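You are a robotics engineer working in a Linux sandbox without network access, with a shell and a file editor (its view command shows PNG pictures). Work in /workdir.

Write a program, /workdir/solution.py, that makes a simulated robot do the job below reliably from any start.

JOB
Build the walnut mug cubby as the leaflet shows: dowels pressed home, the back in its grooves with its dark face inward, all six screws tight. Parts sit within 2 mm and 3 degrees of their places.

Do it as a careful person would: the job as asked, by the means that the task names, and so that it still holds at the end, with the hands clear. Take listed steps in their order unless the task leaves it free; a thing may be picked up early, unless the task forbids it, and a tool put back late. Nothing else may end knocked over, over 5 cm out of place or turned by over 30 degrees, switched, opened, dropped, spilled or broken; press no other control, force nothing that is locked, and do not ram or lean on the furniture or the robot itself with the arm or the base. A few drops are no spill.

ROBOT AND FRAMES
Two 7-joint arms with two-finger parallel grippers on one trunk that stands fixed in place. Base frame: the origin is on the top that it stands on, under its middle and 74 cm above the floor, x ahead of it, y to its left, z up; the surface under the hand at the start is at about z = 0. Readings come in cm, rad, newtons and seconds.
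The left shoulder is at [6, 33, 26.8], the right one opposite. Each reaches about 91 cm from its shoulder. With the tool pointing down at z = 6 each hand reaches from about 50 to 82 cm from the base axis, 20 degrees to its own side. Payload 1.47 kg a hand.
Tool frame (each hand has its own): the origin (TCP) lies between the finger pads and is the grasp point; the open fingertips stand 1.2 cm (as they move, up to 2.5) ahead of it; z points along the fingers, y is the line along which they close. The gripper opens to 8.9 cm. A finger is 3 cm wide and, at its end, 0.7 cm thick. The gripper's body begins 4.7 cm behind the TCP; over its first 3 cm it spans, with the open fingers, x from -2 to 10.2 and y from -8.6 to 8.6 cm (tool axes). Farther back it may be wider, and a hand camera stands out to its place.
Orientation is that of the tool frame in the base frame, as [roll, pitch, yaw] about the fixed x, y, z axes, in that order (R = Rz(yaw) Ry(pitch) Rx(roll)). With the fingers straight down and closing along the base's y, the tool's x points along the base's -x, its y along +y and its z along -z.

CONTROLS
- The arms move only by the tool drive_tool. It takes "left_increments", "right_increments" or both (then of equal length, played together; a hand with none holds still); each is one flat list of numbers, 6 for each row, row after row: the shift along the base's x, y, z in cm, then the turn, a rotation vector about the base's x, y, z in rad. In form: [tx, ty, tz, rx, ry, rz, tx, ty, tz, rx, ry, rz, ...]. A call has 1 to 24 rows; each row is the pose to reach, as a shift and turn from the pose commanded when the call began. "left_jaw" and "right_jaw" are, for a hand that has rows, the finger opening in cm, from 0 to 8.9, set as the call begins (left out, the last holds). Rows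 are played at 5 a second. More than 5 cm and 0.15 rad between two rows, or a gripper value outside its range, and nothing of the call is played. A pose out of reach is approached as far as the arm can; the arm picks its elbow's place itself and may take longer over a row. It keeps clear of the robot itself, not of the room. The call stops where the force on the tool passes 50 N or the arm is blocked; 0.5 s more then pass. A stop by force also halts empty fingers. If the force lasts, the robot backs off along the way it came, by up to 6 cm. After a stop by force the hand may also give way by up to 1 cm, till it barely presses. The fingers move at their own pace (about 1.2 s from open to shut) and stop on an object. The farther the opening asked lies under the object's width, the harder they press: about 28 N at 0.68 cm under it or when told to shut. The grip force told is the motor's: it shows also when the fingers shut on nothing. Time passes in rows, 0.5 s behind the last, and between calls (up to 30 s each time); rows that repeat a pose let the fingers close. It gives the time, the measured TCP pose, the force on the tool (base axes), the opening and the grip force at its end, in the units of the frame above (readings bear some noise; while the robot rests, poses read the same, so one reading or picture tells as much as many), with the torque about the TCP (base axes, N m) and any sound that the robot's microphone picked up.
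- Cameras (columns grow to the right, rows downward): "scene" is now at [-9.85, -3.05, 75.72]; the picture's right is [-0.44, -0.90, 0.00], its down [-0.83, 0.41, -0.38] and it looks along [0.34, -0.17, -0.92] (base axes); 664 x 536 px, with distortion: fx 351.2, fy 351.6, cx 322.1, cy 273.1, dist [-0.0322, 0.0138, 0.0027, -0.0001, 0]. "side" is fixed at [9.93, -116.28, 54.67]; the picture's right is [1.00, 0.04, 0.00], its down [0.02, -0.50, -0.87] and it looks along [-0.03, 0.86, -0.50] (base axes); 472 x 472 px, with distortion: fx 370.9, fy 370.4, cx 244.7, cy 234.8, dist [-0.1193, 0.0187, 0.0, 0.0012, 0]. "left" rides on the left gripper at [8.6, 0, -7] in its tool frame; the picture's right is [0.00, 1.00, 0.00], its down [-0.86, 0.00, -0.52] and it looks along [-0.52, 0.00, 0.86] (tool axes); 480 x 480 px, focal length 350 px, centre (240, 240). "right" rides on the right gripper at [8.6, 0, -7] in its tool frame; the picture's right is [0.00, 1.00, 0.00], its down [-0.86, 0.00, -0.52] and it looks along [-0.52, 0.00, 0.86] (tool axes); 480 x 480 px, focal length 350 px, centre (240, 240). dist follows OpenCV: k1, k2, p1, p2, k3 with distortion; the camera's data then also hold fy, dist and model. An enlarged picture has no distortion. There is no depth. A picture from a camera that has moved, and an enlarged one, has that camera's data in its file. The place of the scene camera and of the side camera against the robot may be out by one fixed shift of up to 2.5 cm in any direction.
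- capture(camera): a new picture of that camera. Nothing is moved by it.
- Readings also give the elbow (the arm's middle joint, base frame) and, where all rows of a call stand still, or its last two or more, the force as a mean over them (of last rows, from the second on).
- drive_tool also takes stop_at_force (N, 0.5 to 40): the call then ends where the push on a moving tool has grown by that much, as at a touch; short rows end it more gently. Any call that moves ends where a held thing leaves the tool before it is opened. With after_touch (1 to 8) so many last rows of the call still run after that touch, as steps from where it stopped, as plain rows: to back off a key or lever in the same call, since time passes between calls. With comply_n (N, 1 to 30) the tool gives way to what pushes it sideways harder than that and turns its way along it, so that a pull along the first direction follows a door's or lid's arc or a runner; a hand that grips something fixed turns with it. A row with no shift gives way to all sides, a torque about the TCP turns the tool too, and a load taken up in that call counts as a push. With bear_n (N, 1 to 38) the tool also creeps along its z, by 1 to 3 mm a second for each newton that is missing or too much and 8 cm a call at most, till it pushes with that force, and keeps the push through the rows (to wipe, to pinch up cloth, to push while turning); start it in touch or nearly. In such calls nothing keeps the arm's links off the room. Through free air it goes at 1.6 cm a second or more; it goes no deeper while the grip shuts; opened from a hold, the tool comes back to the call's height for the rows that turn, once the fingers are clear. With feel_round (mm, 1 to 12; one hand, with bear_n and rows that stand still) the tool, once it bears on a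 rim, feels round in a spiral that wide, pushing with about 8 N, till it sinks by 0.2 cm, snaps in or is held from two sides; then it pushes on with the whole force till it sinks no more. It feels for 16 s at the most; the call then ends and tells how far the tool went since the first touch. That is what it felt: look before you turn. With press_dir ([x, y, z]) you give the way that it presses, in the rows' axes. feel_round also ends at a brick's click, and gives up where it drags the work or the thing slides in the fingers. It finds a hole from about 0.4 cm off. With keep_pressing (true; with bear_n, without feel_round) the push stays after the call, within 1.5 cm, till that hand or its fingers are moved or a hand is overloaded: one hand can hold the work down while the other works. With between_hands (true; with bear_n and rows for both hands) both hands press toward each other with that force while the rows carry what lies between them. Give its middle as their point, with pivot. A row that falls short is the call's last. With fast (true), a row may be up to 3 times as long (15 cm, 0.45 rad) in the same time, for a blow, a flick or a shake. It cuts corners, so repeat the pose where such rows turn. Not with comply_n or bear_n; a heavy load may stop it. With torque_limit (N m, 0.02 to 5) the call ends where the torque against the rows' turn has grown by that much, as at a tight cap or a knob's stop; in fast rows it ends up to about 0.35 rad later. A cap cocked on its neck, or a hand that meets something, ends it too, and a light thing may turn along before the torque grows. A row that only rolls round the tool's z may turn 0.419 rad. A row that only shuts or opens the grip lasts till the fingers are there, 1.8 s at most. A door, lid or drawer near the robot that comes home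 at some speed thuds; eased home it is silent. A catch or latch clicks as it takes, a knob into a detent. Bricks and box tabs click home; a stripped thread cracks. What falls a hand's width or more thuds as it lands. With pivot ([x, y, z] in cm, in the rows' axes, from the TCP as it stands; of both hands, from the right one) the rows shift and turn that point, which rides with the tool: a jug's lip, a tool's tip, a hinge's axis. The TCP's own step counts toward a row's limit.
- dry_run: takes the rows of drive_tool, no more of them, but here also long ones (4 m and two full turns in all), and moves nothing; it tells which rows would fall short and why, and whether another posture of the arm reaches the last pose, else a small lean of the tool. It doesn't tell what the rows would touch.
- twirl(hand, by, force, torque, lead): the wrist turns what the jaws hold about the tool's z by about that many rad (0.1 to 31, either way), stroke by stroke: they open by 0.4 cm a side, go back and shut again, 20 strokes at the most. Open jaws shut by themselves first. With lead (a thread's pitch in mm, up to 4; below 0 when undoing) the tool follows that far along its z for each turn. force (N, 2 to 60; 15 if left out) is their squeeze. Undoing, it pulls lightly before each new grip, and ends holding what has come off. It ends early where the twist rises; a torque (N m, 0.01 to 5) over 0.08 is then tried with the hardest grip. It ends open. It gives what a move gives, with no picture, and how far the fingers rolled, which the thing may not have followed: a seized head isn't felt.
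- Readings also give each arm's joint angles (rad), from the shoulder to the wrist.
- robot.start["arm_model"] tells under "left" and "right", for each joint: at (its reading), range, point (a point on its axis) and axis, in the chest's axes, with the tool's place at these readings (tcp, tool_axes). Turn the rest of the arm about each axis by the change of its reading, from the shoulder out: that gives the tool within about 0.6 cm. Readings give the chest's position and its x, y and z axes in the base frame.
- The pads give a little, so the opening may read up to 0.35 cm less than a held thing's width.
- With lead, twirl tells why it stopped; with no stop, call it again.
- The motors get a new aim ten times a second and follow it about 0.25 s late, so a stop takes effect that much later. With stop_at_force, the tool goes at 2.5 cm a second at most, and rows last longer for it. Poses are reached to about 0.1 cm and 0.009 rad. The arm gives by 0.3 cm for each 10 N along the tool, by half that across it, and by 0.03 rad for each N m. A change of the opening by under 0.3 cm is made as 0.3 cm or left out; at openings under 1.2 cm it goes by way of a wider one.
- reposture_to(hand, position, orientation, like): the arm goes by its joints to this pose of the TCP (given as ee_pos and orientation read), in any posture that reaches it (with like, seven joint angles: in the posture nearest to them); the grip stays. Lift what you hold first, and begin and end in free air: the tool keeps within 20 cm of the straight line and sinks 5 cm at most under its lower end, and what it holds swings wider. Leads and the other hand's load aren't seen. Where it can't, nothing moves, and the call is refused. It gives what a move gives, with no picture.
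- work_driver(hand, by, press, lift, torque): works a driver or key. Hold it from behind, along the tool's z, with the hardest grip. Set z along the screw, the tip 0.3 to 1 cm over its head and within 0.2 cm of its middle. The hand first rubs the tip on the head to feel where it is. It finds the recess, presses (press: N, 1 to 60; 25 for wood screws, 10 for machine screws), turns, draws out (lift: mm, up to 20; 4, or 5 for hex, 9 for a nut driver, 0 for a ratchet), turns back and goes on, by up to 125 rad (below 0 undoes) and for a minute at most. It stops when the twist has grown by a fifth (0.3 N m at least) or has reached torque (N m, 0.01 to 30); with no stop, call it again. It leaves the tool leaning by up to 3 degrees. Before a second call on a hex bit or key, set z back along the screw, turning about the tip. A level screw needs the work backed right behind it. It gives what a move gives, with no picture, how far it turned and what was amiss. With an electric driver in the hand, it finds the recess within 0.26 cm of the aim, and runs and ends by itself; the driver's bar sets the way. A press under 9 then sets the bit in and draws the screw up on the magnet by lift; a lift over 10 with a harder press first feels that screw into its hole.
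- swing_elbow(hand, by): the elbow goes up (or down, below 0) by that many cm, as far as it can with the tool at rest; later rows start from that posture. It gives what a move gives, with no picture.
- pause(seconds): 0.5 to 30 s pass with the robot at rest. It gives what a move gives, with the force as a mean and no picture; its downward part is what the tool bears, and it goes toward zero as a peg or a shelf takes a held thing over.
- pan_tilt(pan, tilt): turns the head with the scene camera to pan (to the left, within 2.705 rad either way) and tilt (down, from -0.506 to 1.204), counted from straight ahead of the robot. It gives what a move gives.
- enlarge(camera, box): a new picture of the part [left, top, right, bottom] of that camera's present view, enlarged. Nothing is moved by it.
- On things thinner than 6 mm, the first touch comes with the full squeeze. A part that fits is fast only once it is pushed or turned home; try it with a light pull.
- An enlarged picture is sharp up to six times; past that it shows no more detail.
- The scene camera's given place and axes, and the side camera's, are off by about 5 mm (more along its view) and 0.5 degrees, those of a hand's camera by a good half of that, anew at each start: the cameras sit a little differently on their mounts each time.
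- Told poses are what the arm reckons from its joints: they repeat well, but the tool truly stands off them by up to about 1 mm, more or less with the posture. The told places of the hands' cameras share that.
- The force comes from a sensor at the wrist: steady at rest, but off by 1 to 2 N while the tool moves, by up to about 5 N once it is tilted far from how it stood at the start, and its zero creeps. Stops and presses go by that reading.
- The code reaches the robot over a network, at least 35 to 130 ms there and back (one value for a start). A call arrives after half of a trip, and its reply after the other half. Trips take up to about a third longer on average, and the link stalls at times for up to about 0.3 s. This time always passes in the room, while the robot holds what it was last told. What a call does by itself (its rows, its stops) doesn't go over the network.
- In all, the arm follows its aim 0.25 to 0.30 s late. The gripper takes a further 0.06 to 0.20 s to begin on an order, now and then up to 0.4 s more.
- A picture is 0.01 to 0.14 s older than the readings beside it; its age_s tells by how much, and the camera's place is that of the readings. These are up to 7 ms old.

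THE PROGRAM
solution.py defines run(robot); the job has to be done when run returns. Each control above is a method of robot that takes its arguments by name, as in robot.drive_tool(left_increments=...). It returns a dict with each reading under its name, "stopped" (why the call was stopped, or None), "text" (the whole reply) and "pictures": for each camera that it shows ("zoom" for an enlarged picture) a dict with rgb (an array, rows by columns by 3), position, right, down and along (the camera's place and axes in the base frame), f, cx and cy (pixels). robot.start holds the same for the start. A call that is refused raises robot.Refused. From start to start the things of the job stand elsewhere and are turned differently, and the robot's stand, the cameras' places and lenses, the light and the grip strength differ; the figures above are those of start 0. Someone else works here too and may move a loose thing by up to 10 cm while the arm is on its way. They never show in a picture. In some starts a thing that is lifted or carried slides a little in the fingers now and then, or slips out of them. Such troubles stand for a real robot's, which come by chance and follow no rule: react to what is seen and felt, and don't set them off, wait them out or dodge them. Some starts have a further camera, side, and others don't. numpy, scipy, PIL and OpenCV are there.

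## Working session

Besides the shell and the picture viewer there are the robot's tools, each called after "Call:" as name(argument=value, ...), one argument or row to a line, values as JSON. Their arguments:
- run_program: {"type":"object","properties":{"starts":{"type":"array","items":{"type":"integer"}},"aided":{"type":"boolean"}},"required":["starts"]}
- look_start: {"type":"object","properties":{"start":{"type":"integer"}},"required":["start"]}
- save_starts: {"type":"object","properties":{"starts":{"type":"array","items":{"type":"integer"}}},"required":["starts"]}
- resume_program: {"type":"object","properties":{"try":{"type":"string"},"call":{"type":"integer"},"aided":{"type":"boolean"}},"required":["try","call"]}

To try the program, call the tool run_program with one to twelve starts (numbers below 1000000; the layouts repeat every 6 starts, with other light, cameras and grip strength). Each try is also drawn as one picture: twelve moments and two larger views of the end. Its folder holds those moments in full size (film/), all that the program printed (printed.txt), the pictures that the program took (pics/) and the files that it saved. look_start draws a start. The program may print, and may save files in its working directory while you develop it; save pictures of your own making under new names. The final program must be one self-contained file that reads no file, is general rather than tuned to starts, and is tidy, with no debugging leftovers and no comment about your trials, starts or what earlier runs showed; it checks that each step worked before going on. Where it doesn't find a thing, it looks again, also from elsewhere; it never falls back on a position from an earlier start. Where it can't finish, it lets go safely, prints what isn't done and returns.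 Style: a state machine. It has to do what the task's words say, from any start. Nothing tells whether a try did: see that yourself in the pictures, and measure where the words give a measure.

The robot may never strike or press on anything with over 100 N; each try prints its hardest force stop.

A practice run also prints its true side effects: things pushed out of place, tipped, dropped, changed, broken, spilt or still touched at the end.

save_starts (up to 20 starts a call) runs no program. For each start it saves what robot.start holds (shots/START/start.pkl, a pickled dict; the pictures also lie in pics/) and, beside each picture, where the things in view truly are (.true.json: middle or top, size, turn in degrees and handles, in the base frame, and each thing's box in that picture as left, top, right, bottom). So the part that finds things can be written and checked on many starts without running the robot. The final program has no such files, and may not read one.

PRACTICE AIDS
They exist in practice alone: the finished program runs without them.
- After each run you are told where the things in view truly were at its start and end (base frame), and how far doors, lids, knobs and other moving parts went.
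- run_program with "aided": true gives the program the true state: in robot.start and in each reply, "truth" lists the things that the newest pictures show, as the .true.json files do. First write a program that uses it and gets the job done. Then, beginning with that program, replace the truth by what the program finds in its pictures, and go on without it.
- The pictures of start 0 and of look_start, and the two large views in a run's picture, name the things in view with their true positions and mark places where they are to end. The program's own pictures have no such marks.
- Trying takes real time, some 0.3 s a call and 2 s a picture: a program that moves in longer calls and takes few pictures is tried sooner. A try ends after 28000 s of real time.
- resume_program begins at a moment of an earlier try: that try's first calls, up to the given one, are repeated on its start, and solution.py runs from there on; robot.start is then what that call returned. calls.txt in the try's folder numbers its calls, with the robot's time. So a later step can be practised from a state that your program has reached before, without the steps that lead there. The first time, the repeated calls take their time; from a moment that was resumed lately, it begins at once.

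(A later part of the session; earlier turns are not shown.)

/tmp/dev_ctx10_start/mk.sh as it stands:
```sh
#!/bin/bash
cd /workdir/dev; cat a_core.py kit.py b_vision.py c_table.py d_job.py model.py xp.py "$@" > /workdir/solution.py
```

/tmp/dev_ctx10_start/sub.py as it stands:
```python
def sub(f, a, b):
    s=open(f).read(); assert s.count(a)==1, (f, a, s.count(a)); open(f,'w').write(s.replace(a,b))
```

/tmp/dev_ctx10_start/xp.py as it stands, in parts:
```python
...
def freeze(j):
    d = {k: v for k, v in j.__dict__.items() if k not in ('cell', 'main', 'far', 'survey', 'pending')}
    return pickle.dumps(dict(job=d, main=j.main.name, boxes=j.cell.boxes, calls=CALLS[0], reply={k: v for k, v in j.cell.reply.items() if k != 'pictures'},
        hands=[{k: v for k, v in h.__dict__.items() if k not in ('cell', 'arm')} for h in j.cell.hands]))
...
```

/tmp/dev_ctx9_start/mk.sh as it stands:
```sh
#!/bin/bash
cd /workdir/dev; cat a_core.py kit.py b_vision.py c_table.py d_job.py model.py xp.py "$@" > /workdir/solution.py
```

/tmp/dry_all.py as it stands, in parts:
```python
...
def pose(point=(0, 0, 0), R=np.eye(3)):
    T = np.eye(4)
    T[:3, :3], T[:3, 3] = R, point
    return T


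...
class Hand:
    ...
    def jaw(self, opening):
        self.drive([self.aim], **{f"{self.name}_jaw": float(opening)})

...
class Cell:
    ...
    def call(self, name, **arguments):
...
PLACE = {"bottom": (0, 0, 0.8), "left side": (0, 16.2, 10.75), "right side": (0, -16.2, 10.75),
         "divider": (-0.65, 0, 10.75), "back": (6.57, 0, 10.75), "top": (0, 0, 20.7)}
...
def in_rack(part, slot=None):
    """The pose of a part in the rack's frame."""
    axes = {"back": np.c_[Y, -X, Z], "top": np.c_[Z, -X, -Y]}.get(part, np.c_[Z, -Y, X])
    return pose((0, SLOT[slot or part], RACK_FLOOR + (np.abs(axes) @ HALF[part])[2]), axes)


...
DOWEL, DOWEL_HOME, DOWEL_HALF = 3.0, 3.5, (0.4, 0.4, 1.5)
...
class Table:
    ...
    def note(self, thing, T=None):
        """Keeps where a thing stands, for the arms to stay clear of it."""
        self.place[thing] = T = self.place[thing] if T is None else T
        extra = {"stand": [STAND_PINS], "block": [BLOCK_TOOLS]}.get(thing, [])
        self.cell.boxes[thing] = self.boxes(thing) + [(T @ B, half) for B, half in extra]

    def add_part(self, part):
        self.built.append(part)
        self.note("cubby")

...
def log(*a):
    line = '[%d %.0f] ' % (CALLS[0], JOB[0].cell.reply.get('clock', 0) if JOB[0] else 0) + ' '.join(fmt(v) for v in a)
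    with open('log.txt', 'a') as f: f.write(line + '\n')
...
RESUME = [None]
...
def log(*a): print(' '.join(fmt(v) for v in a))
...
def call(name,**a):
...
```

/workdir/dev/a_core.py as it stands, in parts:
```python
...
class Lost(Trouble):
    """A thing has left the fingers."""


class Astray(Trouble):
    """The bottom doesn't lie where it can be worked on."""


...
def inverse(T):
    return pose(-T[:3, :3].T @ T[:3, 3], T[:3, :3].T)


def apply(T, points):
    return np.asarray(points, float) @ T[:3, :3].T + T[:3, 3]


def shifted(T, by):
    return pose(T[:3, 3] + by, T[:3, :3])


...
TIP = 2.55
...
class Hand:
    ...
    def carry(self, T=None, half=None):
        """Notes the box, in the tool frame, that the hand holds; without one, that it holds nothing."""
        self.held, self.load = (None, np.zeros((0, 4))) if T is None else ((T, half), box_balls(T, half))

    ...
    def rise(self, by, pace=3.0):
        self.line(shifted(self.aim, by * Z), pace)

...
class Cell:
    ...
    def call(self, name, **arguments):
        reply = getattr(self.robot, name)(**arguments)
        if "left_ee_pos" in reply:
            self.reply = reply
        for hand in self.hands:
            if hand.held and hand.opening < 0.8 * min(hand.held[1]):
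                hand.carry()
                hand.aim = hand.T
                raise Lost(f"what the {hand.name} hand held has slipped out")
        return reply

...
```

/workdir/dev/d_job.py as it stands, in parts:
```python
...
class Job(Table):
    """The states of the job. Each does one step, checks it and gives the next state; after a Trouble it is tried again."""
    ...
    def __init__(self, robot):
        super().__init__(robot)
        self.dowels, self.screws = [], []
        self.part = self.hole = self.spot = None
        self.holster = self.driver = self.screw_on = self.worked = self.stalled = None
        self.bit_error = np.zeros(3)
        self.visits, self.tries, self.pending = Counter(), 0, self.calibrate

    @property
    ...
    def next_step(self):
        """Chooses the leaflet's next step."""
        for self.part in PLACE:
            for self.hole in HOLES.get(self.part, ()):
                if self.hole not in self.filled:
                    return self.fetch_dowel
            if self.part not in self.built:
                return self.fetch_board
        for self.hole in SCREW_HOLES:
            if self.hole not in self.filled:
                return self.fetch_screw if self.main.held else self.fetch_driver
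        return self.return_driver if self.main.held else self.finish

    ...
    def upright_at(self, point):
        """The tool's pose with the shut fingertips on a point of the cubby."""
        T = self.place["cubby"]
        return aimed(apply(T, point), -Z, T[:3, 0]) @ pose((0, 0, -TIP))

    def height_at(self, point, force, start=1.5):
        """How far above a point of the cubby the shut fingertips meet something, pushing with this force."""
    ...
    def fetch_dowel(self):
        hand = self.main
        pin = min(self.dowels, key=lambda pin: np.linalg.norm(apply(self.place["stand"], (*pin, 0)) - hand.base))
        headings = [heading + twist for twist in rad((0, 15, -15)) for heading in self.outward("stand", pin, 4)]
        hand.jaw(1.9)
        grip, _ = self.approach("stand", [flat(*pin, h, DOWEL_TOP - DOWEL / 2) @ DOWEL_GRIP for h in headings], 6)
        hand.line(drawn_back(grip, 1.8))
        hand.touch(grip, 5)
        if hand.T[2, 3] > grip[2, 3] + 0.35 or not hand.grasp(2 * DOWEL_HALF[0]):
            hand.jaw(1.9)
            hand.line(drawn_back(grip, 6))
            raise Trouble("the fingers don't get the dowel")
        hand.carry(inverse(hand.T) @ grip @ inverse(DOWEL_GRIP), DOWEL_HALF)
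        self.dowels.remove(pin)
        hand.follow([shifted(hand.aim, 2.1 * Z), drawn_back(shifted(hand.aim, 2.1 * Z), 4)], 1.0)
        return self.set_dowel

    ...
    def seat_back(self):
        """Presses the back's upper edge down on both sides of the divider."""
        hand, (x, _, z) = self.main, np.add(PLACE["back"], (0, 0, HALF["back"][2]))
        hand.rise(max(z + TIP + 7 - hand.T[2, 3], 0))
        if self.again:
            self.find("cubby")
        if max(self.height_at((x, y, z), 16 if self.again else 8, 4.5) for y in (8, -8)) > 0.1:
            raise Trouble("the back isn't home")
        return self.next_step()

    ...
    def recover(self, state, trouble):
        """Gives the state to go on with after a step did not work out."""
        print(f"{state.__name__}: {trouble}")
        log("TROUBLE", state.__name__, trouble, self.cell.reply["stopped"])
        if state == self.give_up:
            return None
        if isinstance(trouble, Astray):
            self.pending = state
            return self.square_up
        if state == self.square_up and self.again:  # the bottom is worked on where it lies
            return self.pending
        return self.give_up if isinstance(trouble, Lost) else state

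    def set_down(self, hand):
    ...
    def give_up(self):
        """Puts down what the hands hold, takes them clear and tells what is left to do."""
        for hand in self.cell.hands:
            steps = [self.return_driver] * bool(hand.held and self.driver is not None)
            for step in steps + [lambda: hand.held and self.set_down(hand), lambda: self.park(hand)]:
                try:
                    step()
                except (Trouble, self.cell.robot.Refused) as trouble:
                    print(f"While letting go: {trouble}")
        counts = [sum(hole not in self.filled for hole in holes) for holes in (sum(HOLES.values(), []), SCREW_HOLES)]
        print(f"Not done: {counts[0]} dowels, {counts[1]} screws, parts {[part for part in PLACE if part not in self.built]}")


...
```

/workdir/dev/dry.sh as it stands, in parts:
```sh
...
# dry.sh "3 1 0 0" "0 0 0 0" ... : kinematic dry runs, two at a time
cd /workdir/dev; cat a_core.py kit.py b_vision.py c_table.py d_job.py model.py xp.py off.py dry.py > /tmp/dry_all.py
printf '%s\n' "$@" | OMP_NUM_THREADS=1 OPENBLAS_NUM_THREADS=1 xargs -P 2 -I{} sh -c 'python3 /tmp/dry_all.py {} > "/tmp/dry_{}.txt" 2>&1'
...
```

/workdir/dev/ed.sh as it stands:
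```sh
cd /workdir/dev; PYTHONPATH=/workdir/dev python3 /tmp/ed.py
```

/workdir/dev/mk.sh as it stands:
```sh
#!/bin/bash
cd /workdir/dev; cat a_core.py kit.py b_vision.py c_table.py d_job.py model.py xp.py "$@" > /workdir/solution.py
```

View /workdir/runs/068_start59/film.png

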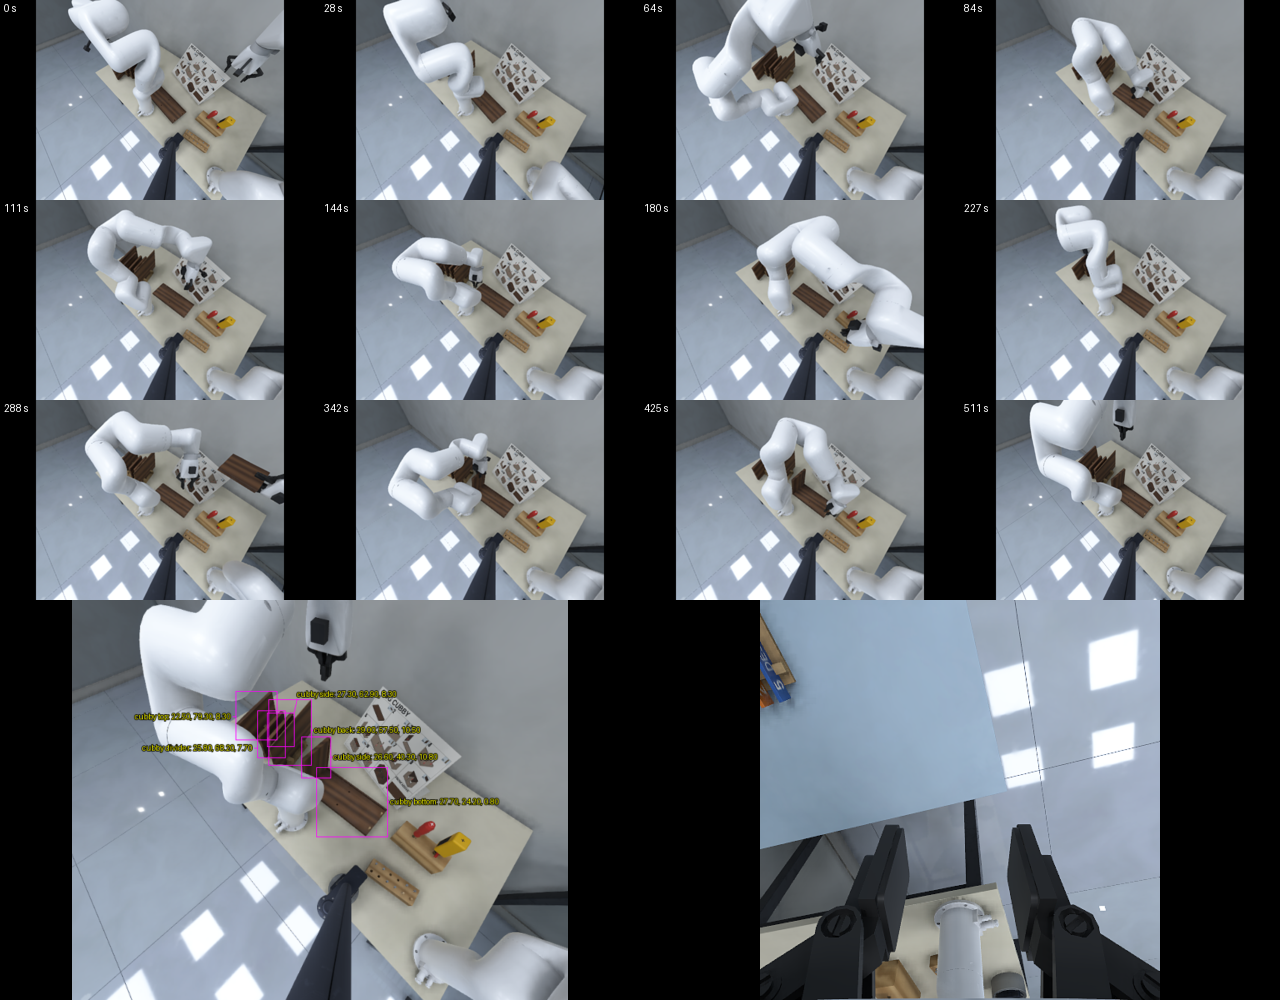

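```bash
cd /workdir/runs; echo "--- slips out"; grep -H "left the tool\|slipped" 0[56]*/log.txt | grep TROUBLE | cut -c1-200; echo "--- at board (right side)"; for d in 068*; do grep -A1 "in rack right side" $d/log.txt | grep "at board" | cut -d' ' -f3- | tr '\n' ' '; done; echo; echo "--- misses"; python3 - <<'EOF'
import re,glob,numpy as np
first=[];second=[];sunk=[];hol=[]
for f in sorted(glob.glob('/workdir/runs/068*/log.txt')):
    prev=False
    for l in open(f):
        if '   miss' in l:
            v=[float(x) for x in re.findall(r'\[([^\]]*)\]',l)[1].split()]
            (second if prev else first).append(np.hypot(*v[:2])); prev=True
        else: prev=False
        if '] sunk ' in l and l.split()[3][0]!='[':
            v=[float(x) for x in re.findall(r'\[([^\]]*)\]',l)[2].split()]
            sunk.append((float(l.split()[3]),*v[:2]))
        if 'holstered' in l: hol.append(l.split('] ',1)[1].strip())
print('first',np.percentile(first,[25,50,75,95,100]).round(2),len(first),'second',np.percentile(second,[25,50,75,95,100]).round(2),len(second))
s=np.array(sunk); print('depth',np.percentile(s[:,0],[0,5,50,100]),len(s))
print('\n'.join(hol))
EOF
```

```text
--- slips out
055_start7/log.txt:[662 1192] TROUBLE fetch_screw what the left hand held has slipped out stopped in row 6 (left hand): the held thing left the tool; the commanded pose is now the measured one
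059_start15/log.txt:[194 287] TROUBLE set_dowel what the left hand held has slipped out stopped in row 6 (left hand): the held thing left the tool; the commanded pose is now the measured one
065_start24/log.txt:[460 764] TROUBLE set_upright what the right hand held has slipped out stopped in row 6 (right hand): the held thing left the tool; the commanded pose is now the measured one
068_start59/log.txt:[317 504] TROUBLE lift_board what the left hand held has slipped out stopped in row 5 (left hand): the held thing left the tool; the commanded pose is now the measured one
068_start61/log.txt:[605 1070] TROUBLE lower_back what the left hand held has slipped out stopped in row 9 (left hand): the held thing left the tool; the commanded pose is now the measured one
--- at board (right side)
at board [0.05  0.09  0.254] at board [0.02  0.018 0.294] at board [-0.038  0.008  0.254] at board [-0.009  0.072  0.244] at board [0.092 0.137 0.265] at board [0.063 0.076 0.344] at board [-0.037  0.081  0.385] at board [-0.04   0.054  0.402] at board [-0.015 -0.006  0.372] at board [-0.037  0.074  0.254] at board [0.062 0.052 0.149] at board [0.001 0.072 0.263] 
--- misses
first [0.05 0.07 0.1  0.15 0.2 ] 146 second [0.03 0.04 0.06 0.09 0.1 ] 78
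depth [1.5    1.7545 1.87   2.    ] 60
holstered -0.019 [-0.103  0.039  6.419] [ 1.3 -0.4  0.2]
holstered -0.0831 [ 0.073 -0.046  6.483] [ 0.   0.8 -1.7]
holstered 0.0467 [-0.121 -0.006  6.353] [ 1.2 -0.1 -0.3]
holstered -0.00164 [-0.027  0.095  6.402] [ 1.3  0.8 -0.3]
holstered 0.0882 [-0.108 -0.044  6.312] [ 0.4 -1.  -2.9]
holstered 0.0648 [-0.019 -0.043  6.335] [ 2.3  0.3 -2.9]
holstered -0.121 [ 0.075 -0.063  6.521] [0.  1.3 2.4]
holstered -0.0608 [-0.014  0.032  6.461] [ 0.1 -0.8 -2.5]
holstered -0.0509 [-0.002  0.018  6.451] [-0.6  1.9  2. ]
holstered 0.0206 [0.017 0.023 6.379] [ 0.3  1.  -3.5]
holstered 0.0973 [0.005 0.046 6.303] [ 0.6 -0.7 -2. ]
holstered -0.0302 [0.061 0.086 6.43 ] [-0.7  0.2  2.5]
holstered 0.0427 [-0.068  0.01   6.357] [ 0.1 -0.7 -2.4]
```

```bash
cd /workdir/runs; python3 - <<'EOF'
import re,glob,numpy as np
for f in sorted(glob.glob('/workdir/runs/06[4-8]*/log.txt')):
    out=[];st='';z=None
    for l in open(f):
        w=l.split()
        if len(w)<3: continue
        if w[2]=='STATE': st=w[3]+' '+w[4]
        try:
            if w[2]=='held':
                v=[float(x) for x in re.findall(r'\[([^\]]*)\]',l)[1].split()]
                if np.hypot(v[0],v[2])>0.7 or abs(v[4])>.12: out.append('%s %.1f %.1f %.2f'%(st,v[0],v[2],v[4]))
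            if w[2]=='over':
                v=[float(x) for x in re.findall(r'\[([^\]]*)\]',l)[1].split()]
                if np.hypot(v[0],v[2])>0.7 or abs(v[4])>.12: out.append('%s %.1f %.1f %.2f'%(st,v[0],v[2],v[4]))
            if w[2]=='dowel' and abs(float(w[4]))>.3: out.append('%s %s'%(st,w[4]))
            if w[2]=='mark' and abs(float(w[3]))>.3 and float(w[4])>.6 and 'fetch_driver' not in st: out.append('%s mark %s'%(st,w[3]))
        except Exception as e: pass
    if out: print(f.split('/')[3],' | '.join(out[:6]))
EOF
```

```text
065_start23 pass_top top -0.5 0.5 0.01 | lay_top top -0.5 0.7 -0.01
066_start31 pass_top top -0.6 0.7 0.00 | lay_top top -0.6 0.5 -0.01
066_start38 set_upright left -0.0 0.2 -0.20 | set_upright left 0.4 -0.6 -0.05 | set_upright left 0.5 -0.8 0.04 | set_upright left 0.9 -1.0 0.02 | set_upright left -0.0 0.2 -0.20 | set_upright left 0.5 -0.9 0.03
067_start39 pass_head divider 0.3 -0.7 -0.00
067_start40 fetch_screw top mark 0.38 | drive_screw top mark 0.31 | fetch_screw top mark 0.61 | fetch_screw top mark 0.74 | fetch_screw top mark 0.45 | fetch_screw top mark 1.62
067_start42 pass_head left -0.3 0.7 -0.00 | pass_head right -0.3 0.8 -0.00 | pass_head divider -0.3 0.8 -0.00 | pass_top top 0.0 0.8 0.01 | lay_top top -0.4 0.9 -0.01 | fetch_screw top mark 0.97
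067_start43 pass_foot left -0.0 -0.0 0.15 | fetch_screw top mark 0.61 | fetch_screw top mark 0.45
067_start46 fetch_screw top mark 1 | fetch_screw top mark 1.11 | fetch_screw top mark 0.86 | fetch_screw top mark 1.01 | fetch_screw top mark 1.12 | fetch_screw top mark 0.85
067_start47 check_screw top mark 1.03
067_start48 drive_screw top mark 1.01
068_start52 pass_foot right -0.8 0.2 0.06 | pass_foot divider -0.6 0.3 0.02 | pass_top top -0.0 0.7 0.01 | lay_top top -0.5 0.8 -0.04 | drive_screw top mark 0.41 | drive_screw top mark 0.49
068_start57 pass_head left 0.6 -0.7 -0.00 | pass_head right 0.5 -0.5 -0.00 | pass_head divider 0.6 -0.7 -0.00
068_start58 drive_screw top mark 0.52 | fetch_screw top mark 0.35 | return_driver top mark 0.44
068_start59 pass_foot left 0.2 0.7 0.14
068_start61 start_back back 0.0 3.0 0.00
068_start62 fetch_screw top mark 0.41 | drive_screw top mark 0.54
```

```bash
cd /workdir/runs; grep -n -B14 -A3 "TROUBLE fetch_screw what" 055_start7/log.txt | cut -c1-230; sed -n 650,666p 055_start7/calls.txt; ls 055_start7 | head -20; echo; grep "pass_foot\|held left\|held right" 068_start59/log.txt | cut -c1-200 | head
```

```text
243-[625 1131] STATE true_top top [3.5 0.  1.6] real 627
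244-[630 1139] track cubby [ 0.089 -0.022  0.006] share 0.963 [1.    0.863] doubt [0.007 0.01  0.001]
245-[637 1149] laid top [-0.099  0.    -0.002  0.11   0.025  0.001] [0.896 0.897 1.    1.   ] [0.013 0.011 0.001 0.015 0.017 0.001]
246-[642 1160] height [ 4.5  0.  21.5] -0.12
247-[643 1161] STATE fetch_driver top [-4.8 16.2 21.5] real 641
248-[647 1167] track block [ 0.063 -0.167 -0.055] share 0.89 [0.89] doubt [0.016 0.031 0.003]
249-[651 1171] driver [ 30.827 -14.344] [4.115 4.09 ] 89.6
250-[656 1181] STATE gauge_bit top [-4.8 16.2 21.5] real 651
251-[659 1185] driver slide -0.0284 -0.0119
252-[659 1185] bit 0.429 [ 0.    -0.084]
253-[659 1185] tip [ 0.124 -0.013 18.73 ] [-0.208 -3.145]
254-[660 1187] STATE fetch_screw top [-4.8 16.2 21.5] real 654
255-[662 1190] SOUND None thud, click
256-[662 1190] STOP drive_tool stopped in row 6 (left hand): the held thing left the tool; the commanded pose is now the measured one [0.1 0.3 0.1] [ 0.6  0.4 -0.2]
257:[662 1192] TROUBLE fetch_screw what the left hand held has slipped out stopped in row 6 (left hand): the held thing left the tool; the commanded pose is now the measured one
258-[662 1192] STATE give_up top [-4.8 16.2 21.5] real 659
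650 1170.9 s pause
651 1171.0 s enlarge
652 1173.6 s drive_tool
653 1178.2 s drive_tool
654 1180.2 s drive_tool
655 1181.2 s pause
656 1181.3 s enlarge
657 1184.4 s drive_tool
658 1185.4 s pause
659 1185.5 s enlarge
660 1186.9 s drive_tool
661 1190.2 s drive_tool
662 1192.0 s drive_tool
663 1195.7 s drive_tool
664 1197.4 s reposture_to
665 1198.3 s drive_tool
calls.txt
film
film.png
log.txt
pics
printed.txt
s
solution.py
v

[156 233] STATE pass_foot left side [ 3.5 16.2  1.6] real 183
[168 260] held left 0 [0.213 0.021 0.65  0.006 0.138 0.002] share 0.859 0.859 doubt [0.175 0.056 0.021 0.003 0.002 0.003]
[172 263] held left 0 [0.024 0.008 0.005 0.001 0.    0.002] share 0.935 0.929 doubt [0.023 0.015 0.013 0.001 0.001 0.001]
[187 294] held right 0 [-0.154  0.127 -0.354 -0.006 -0.     0.   ] share 0.811 0.804 doubt [0.027 0.042 0.136 0.003 0.002 0.003]
[190 296] held right 0 [-0.043 -0.049  0.088 -0.     0.001  0.   ] share 0.92 0.91 doubt [0.015 0.015 0.025 0.001 0.001 0.001]
[204 326] held left 0 [-0.012 -0.014  0.117 -0.003 -0.001  0.002] share 0.991 0.991 doubt [0.016 0.032 0.106 0.001 0.001 0.005]
```

View /workdir/runs/055_start7/film.png

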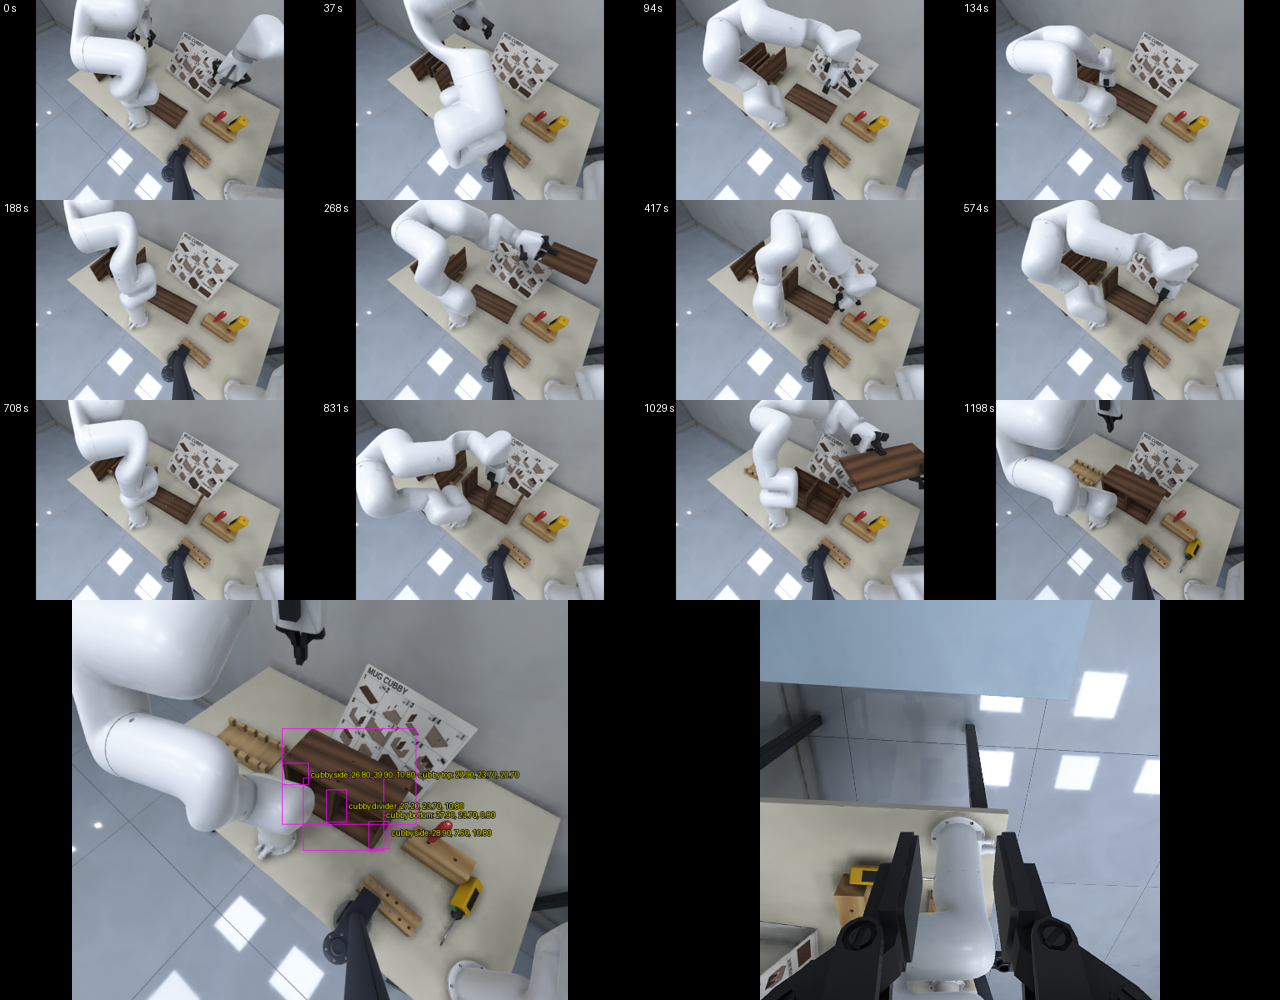

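```bash
cd /workdir/runs; awk '/STATE set_upright divider/{f=1} /STATE fetch_board back/{f=0} f' 068_start62/log.txt | grep -v "   press" | cut -c1-190 | head -60; echo; grep -h "height \[ *6.57" 06[78]*/log.txt | awk '{printf "%s ", $NF}'; echo; grep -h "height \[ *4.5" 06[78]*/log.txt | awk '{printf "%s ", $NF}'
```

```text
[581 954] STATE set_upright divider [3.5 0.  1.6] real 660
[589 975] track cubby [-0.079  0.125  0.04 ] share 0.777 [0.66] doubt [0.016 0.033 0.002]
[591 976] held left 0 [ 0.026  0.017  0.088  0.002 -0.004 -0.   ] share 0.951 0.967 doubt [0.302 0.025 0.139 0.002 0.019 0.006]
[597 983] sink 1 0 -0.625
[598 985] TROUBLE set_upright the divider doesn't go onto its dowels None
[598 985] STATE set_upright divider [3.5 0.  1.6] real 680
[602 988] track cubby [-0.027  0.034 -0.028] share 0.888 [0.595] doubt [0.017 0.032 0.002]
[604 990] held left 0 [-0.088  0.034  0.409  0.009  0.001  0.001] share 0.947 0.88 doubt [0.259 0.024 0.205 0.003 0.016 0.005]
[608 996] sink 1 0 -0.216
[613 1001] sink 0 0 -0.266
[614 1003] second touch [ 0.025 -0.03  -0.266]
[616 1005] pull 0.1 -0.07
[620 1010] sink 0.13 0 -0.176
[621 1013] second touch [-0.115  0.1    0.344]
[623 1015] pull 8.5 -0.27
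[625 1019] STATE press_upright divider [3.5 0.  1.6] real 703
[641 1059] pressed -0.11 [-3.2 -1.9 36.1] None
[648 1067] track cubby [-0.028  0.058 -0.172] share 0.983 [0.98] doubt [0.008 0.011 0.001]

-0.19 -0.19 -0.18 -0.18 -0.18 -0.18 -0.2 -0.2 -0.12 -0.13 -0.24 -0.24 -0.2 -0.18 -0.19 -0.19 -0.16 -0.17 -0.13 -0.11 -0.17 -0.18 -0.13 -0.1 -0.22 -0.22 -0.17 -0.16 -0.15 -0.18 -0.21 -0.23 -0.19 -0.15 -0.16 -0.15 -0.11 -0.11 -0.13 -0.14 -0.19 -0.18 -0.14 -0.16 
-0.13 -0.11 -0.12 -0.13 -0.08 -0.17 -0.1 -0.15 -0.12 -0.07 -0.11 -0.06 -0.14 -0.1 -0.1 -0.14 -0.1 -0.11 -0.03 -0.1 -0.13 -0.11 
```

```bash
cd /workdir/dev; cat > /tmp/ed.py <<'EOF'
from sub import sub
sub("a_core.py", '''    """A thing has left the fingers."""
''', '''    """A thing has left the fingers."""

    def __init__(self, hand):
        super().__init__(f"what the {hand.name} hand held has slipped out")
        self.hand, self.spot = hand, (hand.T @ hand.held[0])[:3, 3]
''')
sub("a_core.py", '''                hand.carry()
                hand.aim = hand.T
                raise Lost(f"what the {hand.name} hand held has slipped out")
''', '''                lost, hand.aim = Lost(hand), hand.T
                hand.carry()
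                raise lost
''')
sub("d_job.py", '''        self.part = self.hole = self.spot = None
''', '''        self.part = self.pin = self.hole = self.spot = self.lost = None
''')
sub("d_job.py", '''        self.visits, self.tries, self.pending = Counter(), 0, self.calibrate
''', '''        self.visits, self.tries, self.pending, self.checked = Counter(), 0, self.calibrate, ["bottom"]
''')
sub("d_job.py", '''        """Chooses the leaflet's next step."""
''', '''        """Chooses the leaflet's next step."""
        self.checked = list(self.built)
''')
sub("d_job.py", '''        pin = min(self.dowels, key''', '''        self.pin = pin = min(self.dowels, key''')
sub("d_job.py", '''        if max(self.height_at((x, y, z), 16 if self.again else 8, 4.5) for y in (8, -8)) > 0.1:
            raise''', '''        heights = [self.height_at((x, y, z), 16 if self.again else 8, 4.5) for y in (8, -8)]
        if max(heights) > 0.1 or min(heights) < -0.7:
            raise''')
sub("d_job.py", '''        return self.give_up if isinstance(trouble, Lost) else state
''', '''        if isinstance(trouble, Lost):
            self.lost = trouble
            return self.trace_lost
        return state

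    def trace_lost(self):
        """Goes on with a thing that has slipped out over its old place or its new one; the next state checks it there."""
        def over(thing, point):
            return np.linalg.norm((apply(self.place[thing], point) - self.lost.spot)[:2]) < 1.5

        if self.lost.hand is self.main:
            self.main.rise(6)
        if "top" in self.built:
            self.driver = None
            if over("block", self.holster[:3, 3]):
                self.note("driver", self.place["block"] @ self.holster)
                return self.fetch_driver
        elif self.hole not in self.filled:
            if over("stand", (*self.pin, 0)):
                self.dowels.append(self.pin)
                return self.fetch_dowel
            if over("cubby", self.hole):
                self.spot = shifted(inverse(self.place["cubby"]) @ self.upright_at((*self.hole[:2], DOWEL_HOME)), -TIP * Z)
                return self.press_dowel
        elif over("rack", in_rack(self.part)[:3, 3]):
            self.racked.append(self.part)
            self.note("rack")
            return self.fetch_board
        elif over("cubby", PLACE[self.part]):
            self.add_part(self.part)
            return {"back": self.seat_back, "top": self.leave_top}.get(self.part, self.press_upright)
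        return self.give_up
''')
sub("d_job.py", '''parts {[part for part in PLACE if part not in self.built]}")''', '''parts {[part for part in PLACE if part not in self.checked]}")''')
EOF
./ed.sh; grep -n "self.spot" d_job.py; ls /workdir/runs/068_start59/s | tail -5;  ls /workdir/runs/068_start61/s | tail -5
```

```text
13:        self.part = self.pin = self.hole = self.spot = self.lost = None
223:        self.spot = inverse(self.place["cubby"]) @ pose((*(hand.T @ hand.held[0])[:2, 3], DOWEL_HOME), hand.aim[:3, :3])
231:            self.approach("cubby", [self.spot @ pose((0, 0, -TIP))], 6)
232:        spot = self.place["cubby"] @ self.spot
770:                self.spot = shifted(inverse(self.place["cubby"]) @ self.upright_at((*self.hole[:2], DOWEL_HOME)), -TIP * Z)
0281_set_dowel.pkl
0292_press_dowel.pkl
0302_fetch_board.pkl
0316_lift_board.pkl
0317_give_up.pkl
0553_fetch_board.pkl
0571_lift_board.pkl
0573_start_back.pkl
0598_lower_back.pkl
0605_give_up.pkl
```

```bash
cd /workdir/dev; cat > /tmp/ed.py <<'EOF'
from sub import sub
sub("d_job.py", '''                self.spot = shifted(inverse(self.place["cubby"]) @ self.upright_at((*self.hole[:2], DOWEL_HOME)), -TIP * Z)
''', '''                self.spot = pose((*self.hole[:2], DOWEL_HOME), (inverse(self.place["cubby"]) @ self.main.aim)[:3, :3])
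''')
EOF
./ed.sh; cat > e1.py <<'EOF'
RESUME[0] = ('068_start59/s/0316_lift_board.pkl', 'lift_board')
_ns = Job.next_step
def _n(s):
    _ns(s); print('next step reached', s.built); return None
Job.next_step = _n
EOF
./mk.sh e1.py
```

```text
(no output)
```

Call:
resume_program(
  try="068_start59",
  call=316,
)

```text
start 59: the program crashed; ended at 504 s after 1 calls; force stops 0; side effects: none; picture: runs/069_start59/film.png
truly, at the start (base frame, cm): cubby bottom middle [21.4, 25.7, 0.8], turned -96.0 degrees; cubby side middle [24.2, 73.5, 8.3], turned 17.0 degrees; cubby side middle [27.3, 63.0, 8.3], turned 17.0 degrees; cubby divider middle [25.8, 68.2, 7.7], turned 17.0 degrees; cubby back middle [28.9, 57.9, 10.5], turned 17.0 degrees; cubby top middle [22.5, 79.3, 8.3], turned 17.0 degrees; cross screwdriver middle [31.0, -5.9, 10.1], turned -90.0 degrees; electric cross screwdriver middle [30.9, -14.3, 15.9], turned -90.0 degrees; way bar (green end pushed in: it drives in; red: o middle [30.4, -14.3, 10.8], slid to 0.5 (shut -0.5, open 0.5); board holder middle [25.6, 68.7, 2.0], turned -73.0 degrees; leaflet middle [54.7, 22.4, 13.3], turned -106.0 degrees; tool block middle [31.0, -10.0, 3.5], turned -90.0 degrees
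truly, at the end (base frame, cm): cubby bottom middle [27.7, 24.2, 0.8], turned -86.0 degrees; cubby side middle [26.6, 40.3, 10.8], turned 5.0 degrees; cubby side middle [27.3, 62.9, 8.3], turned 17.0 degrees; cubby divider middle [25.8, 68.2, 7.7], turned 17.0 degrees; cubby back middle [29.0, 57.5, 10.5], turned 17.0 degrees; cubby top middle [22.5, 79.3, 8.3], turned 17.0 degrees; board holder middle [25.6, 68.7, 2.0], turned -73.0 degrees
truly, parts that move: way bar (green end pushed in: it drives in; red: o slides from -5 (shut) to 5 (open) mm: 5 at the start, 5 to 5 on the way, 5 at the end
lift_board: what the left hand held has slipped out
Traceback (most recent call last):
  File "solution.py", line 2091, in run
    state = job.enter(state)
  File "solution.py", line 2172, in _en
    os.makedirs('s', exist_ok=True); open('s/%04d_%s.pkl' % (CALLS[0], state.__name__), 'wb').write(freeze(s))
                                                                                                    ~~~~~~^^^
  File "solution.py", line 2152, in freeze
    return pickle.dumps(dict(job=d, main=j.main.name, boxes=j.cell.boxes, calls=CALLS[0], reply={k: v for k, v in j.cell.reply.items() if k != 'pictures'},
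           ~~~~~~~~~~~~^^^^^^^^^^^^^^^^^^^^^^^^^^^^^^^^^^^^^^^^^^^^^^^^^^^^^^^^^^^^^^^^^^^^^^^^^^^^^^^^^^^^^^^^^^^^^^^^^^^^^^^^^^^^^^^^^^^^^^^^^^^^^^^^^^^^
_pickle.PicklingError: Can't pickle <class '<run_path>.Lost'>: import of module '<run_path>' failed
```

```bash
cd /workdir/dev; sed -i "s/if k not in ('cell', 'main', 'far', 'survey', 'pending')/if k not in ('cell', 'main', 'far', 'survey', 'pending', 'lost')/" xp.py; ./mk.sh e1.py
```

```text
(no output)
```

Call:
resume_program(
  try="068_start59",
  call=316,
)

```text
start 59: the program ran to its end; ended at 673 s after 88 calls; force stops 0; side effects: none; picture: runs/070_start59/film.png
truly, at the start (base frame, cm): cubby bottom middle [21.4, 25.7, 0.8], turned -96.0 degrees; cubby side middle [24.2, 73.5, 8.3], turned 17.0 degrees; cubby side middle [27.3, 63.0, 8.3], turned 17.0 degrees; cubby divider middle [25.8, 68.2, 7.7], turned 17.0 degrees; cubby back middle [28.9, 57.9, 10.5], turned 17.0 degrees; cubby top middle [22.5, 79.3, 8.3], turned 17.0 degrees; cross screwdriver middle [31.0, -5.9, 10.1], turned -90.0 degrees; electric cross screwdriver middle [30.9, -14.3, 15.9], turned -90.0 degrees; way bar (green end pushed in: it drives in; red: o middle [30.4, -14.3, 10.8], slid to 0.5 (shut -0.5, open 0.5); board holder middle [25.6, 68.7, 2.0], turned -73.0 degrees; leaflet middle [54.7, 22.4, 13.3], turned -106.0 degrees; tool block middle [31.0, -10.0, 3.5], turned -90.0 degrees
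truly, at the end (base frame, cm): cubby bottom middle [27.6, 24.1, 0.8], turned -86.0 degrees; cubby side middle [26.6, 40.3, 10.8], turned 177.0 degrees; cubby side middle [28.6, 8.0, 10.8], turned -169.0 degrees; cubby divider middle [25.8, 68.2, 7.7], turned 17.0 degrees; cubby back middle [29.0, 57.5, 10.5], turned 17.0 degrees; cubby top middle [22.5, 79.3, 8.3], turned 17.0 degrees; wood screw middle [14.6, -2.5, 2.3], turned -82.0 degrees; wood screw middle [15.0, -5.5, 2.3], turned -82.0 degrees; wooden dowel middle [32.1, 8.2, 2.0], turned -56.0 degrees; cross screwdriver middle [31.0, -5.9, 10.1], turned -90.0 degrees; leaflet middle [54.7, 22.4, 13.3], turned -106.0 degrees
truly, parts that move: way bar (green end pushed in: it drives in; red: o slides from -5 (shut) to 5 (open) mm: 5 at the start, 5 to 5 on the way, 5 at the end
next step reached ['bottom', 'left side', 'right side']
```

```bash
cd /workdir/dev; grep -E "STATE|TROUBLE|at board|in rack" /workdir/runs/070_start59/log.txt | cut -c1-150 | head -14; sed -i "1s/.*/RESUME[0] = ('068_start61\/s\/0598_lower_back.pkl', 'lower_back')/" e1.py; ./mk.sh e1.py
```

```text
[316 503] STATE lift_board right side [  3.5 -16.2   1.6] real 0
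[318 507] STATE pass_foot right side [  3.5 -16.2   1.6] real 2
[342 551] STATE pass_head right side [  3.5 -16.2   1.6] real 35
[358 584] STATE set_upright right side [  3.5 -16.2   1.6] real 57
[379 624] STATE press_upright right side [  3.5 -16.2   1.6] real 83
```

Call:
resume_program(
  try="068_start61",
  call=598,
)

```text
start 61: the program ran to its end; ended at 1099 s after 23 calls; force stops 0; side effects: none; picture: runs/071_start61/film.png
truly, at the start (base frame, cm): cubby bottom middle [22.3, 27.4, 0.8], turned -90.0 degrees; cubby side middle [26.8, 73.3, 8.3], turned 5.0 degrees; cubby side middle [27.8, 62.3, 8.3], turned 5.0 degrees; cubby divider middle [27.3, 67.8, 7.7], turned 5.0 degrees; cubby back middle [28.3, 57.1, 10.5], turned 5.0 degrees; cubby top middle [26.2, 79.2, 8.3], turned 5.0 degrees; cross screwdriver middle [31.0, -5.9, 10.1], turned -90.0 degrees; leaflet middle [58.1, 22.5, 13.3], turned -99.0 degrees; electric cross screwdriver middle [30.9, -14.3, 15.9], turned -90.0 degrees; way bar (green end pushed in: it drives in; red: o middle [30.4, -14.3, 10.8], slid to 0.5 (shut -0.5, open 0.5); tool block middle [31.0, -10.0, 3.5], turned -90.0 degrees; board holder middle [27.3, 68.3, 2.0], turned -85.0 degrees
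truly, at the end (base frame, cm): cubby bottom middle [28.1, 23.8, 0.8], turned -89.0 degrees; cubby side middle [28.0, 40.0, 10.8], turned 1.0 degrees; cubby side middle [28.3, 7.6, 10.8], turned -105.0 degrees; cubby divider middle [27.5, 23.8, 10.8], turned -168.0 degrees; cubby back middle [34.7, 23.9, 10.7], turned -89.0 degrees; cubby top middle [26.2, 79.2, 8.3], turned 5.0 degrees; cross screwdriver middle [31.0, -5.9, 10.1], turned -90.0 degrees; leaflet middle [58.1, 22.5, 13.3], turned -99.0 degrees; electric cross screwdriver middle [30.9, -14.3, 15.9], turned -90.0 degrees; way bar (green end pushed in: it drives in; red: o middle [30.4, -14.3, 10.8], slid to 0.5 (shut -0.5, open 0.5); tool block middle [31.0, -10.0, 3.5], turned -90.0 degrees; screw stand middle [9.9, -5.6, 1.6], turned -95.0 degrees
truly, parts that move: way bar (green end pushed in: it drives in; red: o slides from -5 (shut) to 5 (open) mm: 5 at the start, 5 to 5 on the way, 5 at the end
lower_back: what the left hand held has slipped out
next step reached ['bottom', 'left side', 'right side', 'divider', 'back']
```

```bash
cd /workdir/dev; cat > e1.py <<'EOF'
RESUME[0] = ('068_start59/s/0316_lift_board.pkl', 'after')
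def after(s):
    s.main.aim = s.main.T; s.cell.call('pause', seconds=0.5)
Job.after = after
_ns = Job.next_step
def _n(s):
    _ns(s); print('next step reached', s.built); return None
Job.next_step = _n
EOF
./mk.sh e1.py
```

```text
(no output)
```

Call:
resume_program(
  try="068_start59",
  call=317,
)

```text
start 59: the program ran to its end; ended at 506 s after 1 calls; force stops 0; side effects: mug cubby side r is still touched; picture: runs/072_start59/film.png
truly, at the start (base frame, cm): cubby bottom middle [21.4, 25.7, 0.8], turned -96.0 degrees; cubby side middle [24.2, 73.5, 8.3], turned 17.0 degrees; cubby side middle [27.3, 63.0, 8.3], turned 17.0 degrees; cubby divider middle [25.8, 68.2, 7.7], turned 17.0 degrees; cubby back middle [28.9, 57.9, 10.5], turned 17.0 degrees; cubby top middle [22.5, 79.3, 8.3], turned 17.0 degrees; cross screwdriver middle [31.0, -5.9, 10.1], turned -90.0 degrees; electric cross screwdriver middle [30.9, -14.3, 15.9], turned -90.0 degrees; way bar (green end pushed in: it drives in; red: o middle [30.4, -14.3, 10.8], slid to 0.5 (shut -0.5, open 0.5); board holder middle [25.6, 68.7, 2.0], turned -73.0 degrees; leaflet middle [54.7, 22.4, 13.3], turned -106.0 degrees; tool block middle [31.0, -10.0, 3.5], turned -90.0 degrees
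truly, at the end (base frame, cm): cubby bottom middle [27.7, 24.2, 0.8], turned -86.0 degrees; cubby side middle [26.6, 40.3, 10.8], turned 5.0 degrees; cubby side middle [27.4, 63.0, 13.4], turned 17.0 degrees; cubby divider middle [25.8, 68.2, 7.7], turned 17.0 degrees; cubby back middle [29.0, 57.5, 10.5], turned 17.0 degrees; cubby top middle [22.5, 79.3, 8.3], turned 17.0 degrees; board holder middle [25.6, 68.7, 2.0], turned -73.0 degrees
truly, parts that move: way bar (green end pushed in: it drives in; red: o slides from -5 (shut) to 5 (open) mm: 5 at the start, 5 to 5 on the way, 5 at the end
```

```bash
cd /workdir/dev; cat > e1.py <<'EOF'
RESUME[0] = ('068_start59/s/0316_lift_board.pkl', 'lift_board')
HEIGHTS = [4, 9, 15, 22]
def lift(s):
    if not HEIGHTS: print('all drops recovered'); return None
    h = s.main; h.rise(HEIGHTS.pop(0), 1.0); h.jaw(2.6); h.jaw(0)
lift.__name__ = 'lift_board'
Job.lift_board = lift
EOF
./mk.sh e1.py
```

```text
(no output)
```

Call:
resume_program(
  try="068_start59",
  call=316,
)

```text
start 59: the program ran to its end; ended at 602 s after 72 calls; force stops 0; side effects: none; picture: runs/073_start59/film.png
truly, at the start (base frame, cm): cubby bottom middle [21.4, 25.7, 0.8], turned -96.0 degrees; cubby side middle [24.2, 73.5, 8.3], turned 17.0 degrees; cubby side middle [27.3, 63.0, 8.3], turned 17.0 degrees; cubby divider middle [25.8, 68.2, 7.7], turned 17.0 degrees; cubby back middle [28.9, 57.9, 10.5], turned 17.0 degrees; cubby top middle [22.5, 79.3, 8.3], turned 17.0 degrees; cross screwdriver middle [31.0, -5.9, 10.1], turned -90.0 degrees; electric cross screwdriver middle [30.9, -14.3, 15.9], turned -90.0 degrees; way bar (green end pushed in: it drives in; red: o middle [30.4, -14.3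, 10.8], slid to 0.5 (shut -0.5, open 0.5); board holder middle [25.6, 68.7, 2.0], turned -73.0 degrees; leaflet middle [54.7, 22.4, 13.3], turned -106.0 degrees; tool block middle [31.0, -10.0, 3.5], turned -90.0 degrees
truly, at the end (base frame, cm): cubby bottom middle [27.7, 24.2, 0.8], turned -86.0 degrees; cubby side middle [26.6, 40.3, 10.8], turned 5.0 degrees; cubby side middle [28.8, 63.5, 8.3], turned 17.0 degrees; cubby divider middle [25.8, 68.2, 7.7], turned 17.0 degrees; cubby back middle [29.0, 57.5, 10.5], turned 17.0 degrees; cubby top middle [22.5, 79.3, 8.3], turned 17.0 degrees
truly, parts that move: way bar (green end pushed in: it drives in; red: o slides from -5 (shut) to 5 (open) mm: 5 at the start, 5 to 5 on the way, 5 at the end
lift_board: what the left hand held has slipped out
lift_board: what the left hand held has slipped out
lift_board: what the left hand held has slipped out
fetch_board: the right side isn't seen in the rack
lift_board: what the left hand held has slipped out
fetch_board: the right side isn't seen in the rack
fetch_board: the right side isn't seen in the rack
Not done: 2 dowels, 6 screws, parts ['left side', 'right side', 'divider', 'back', 'top']
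```

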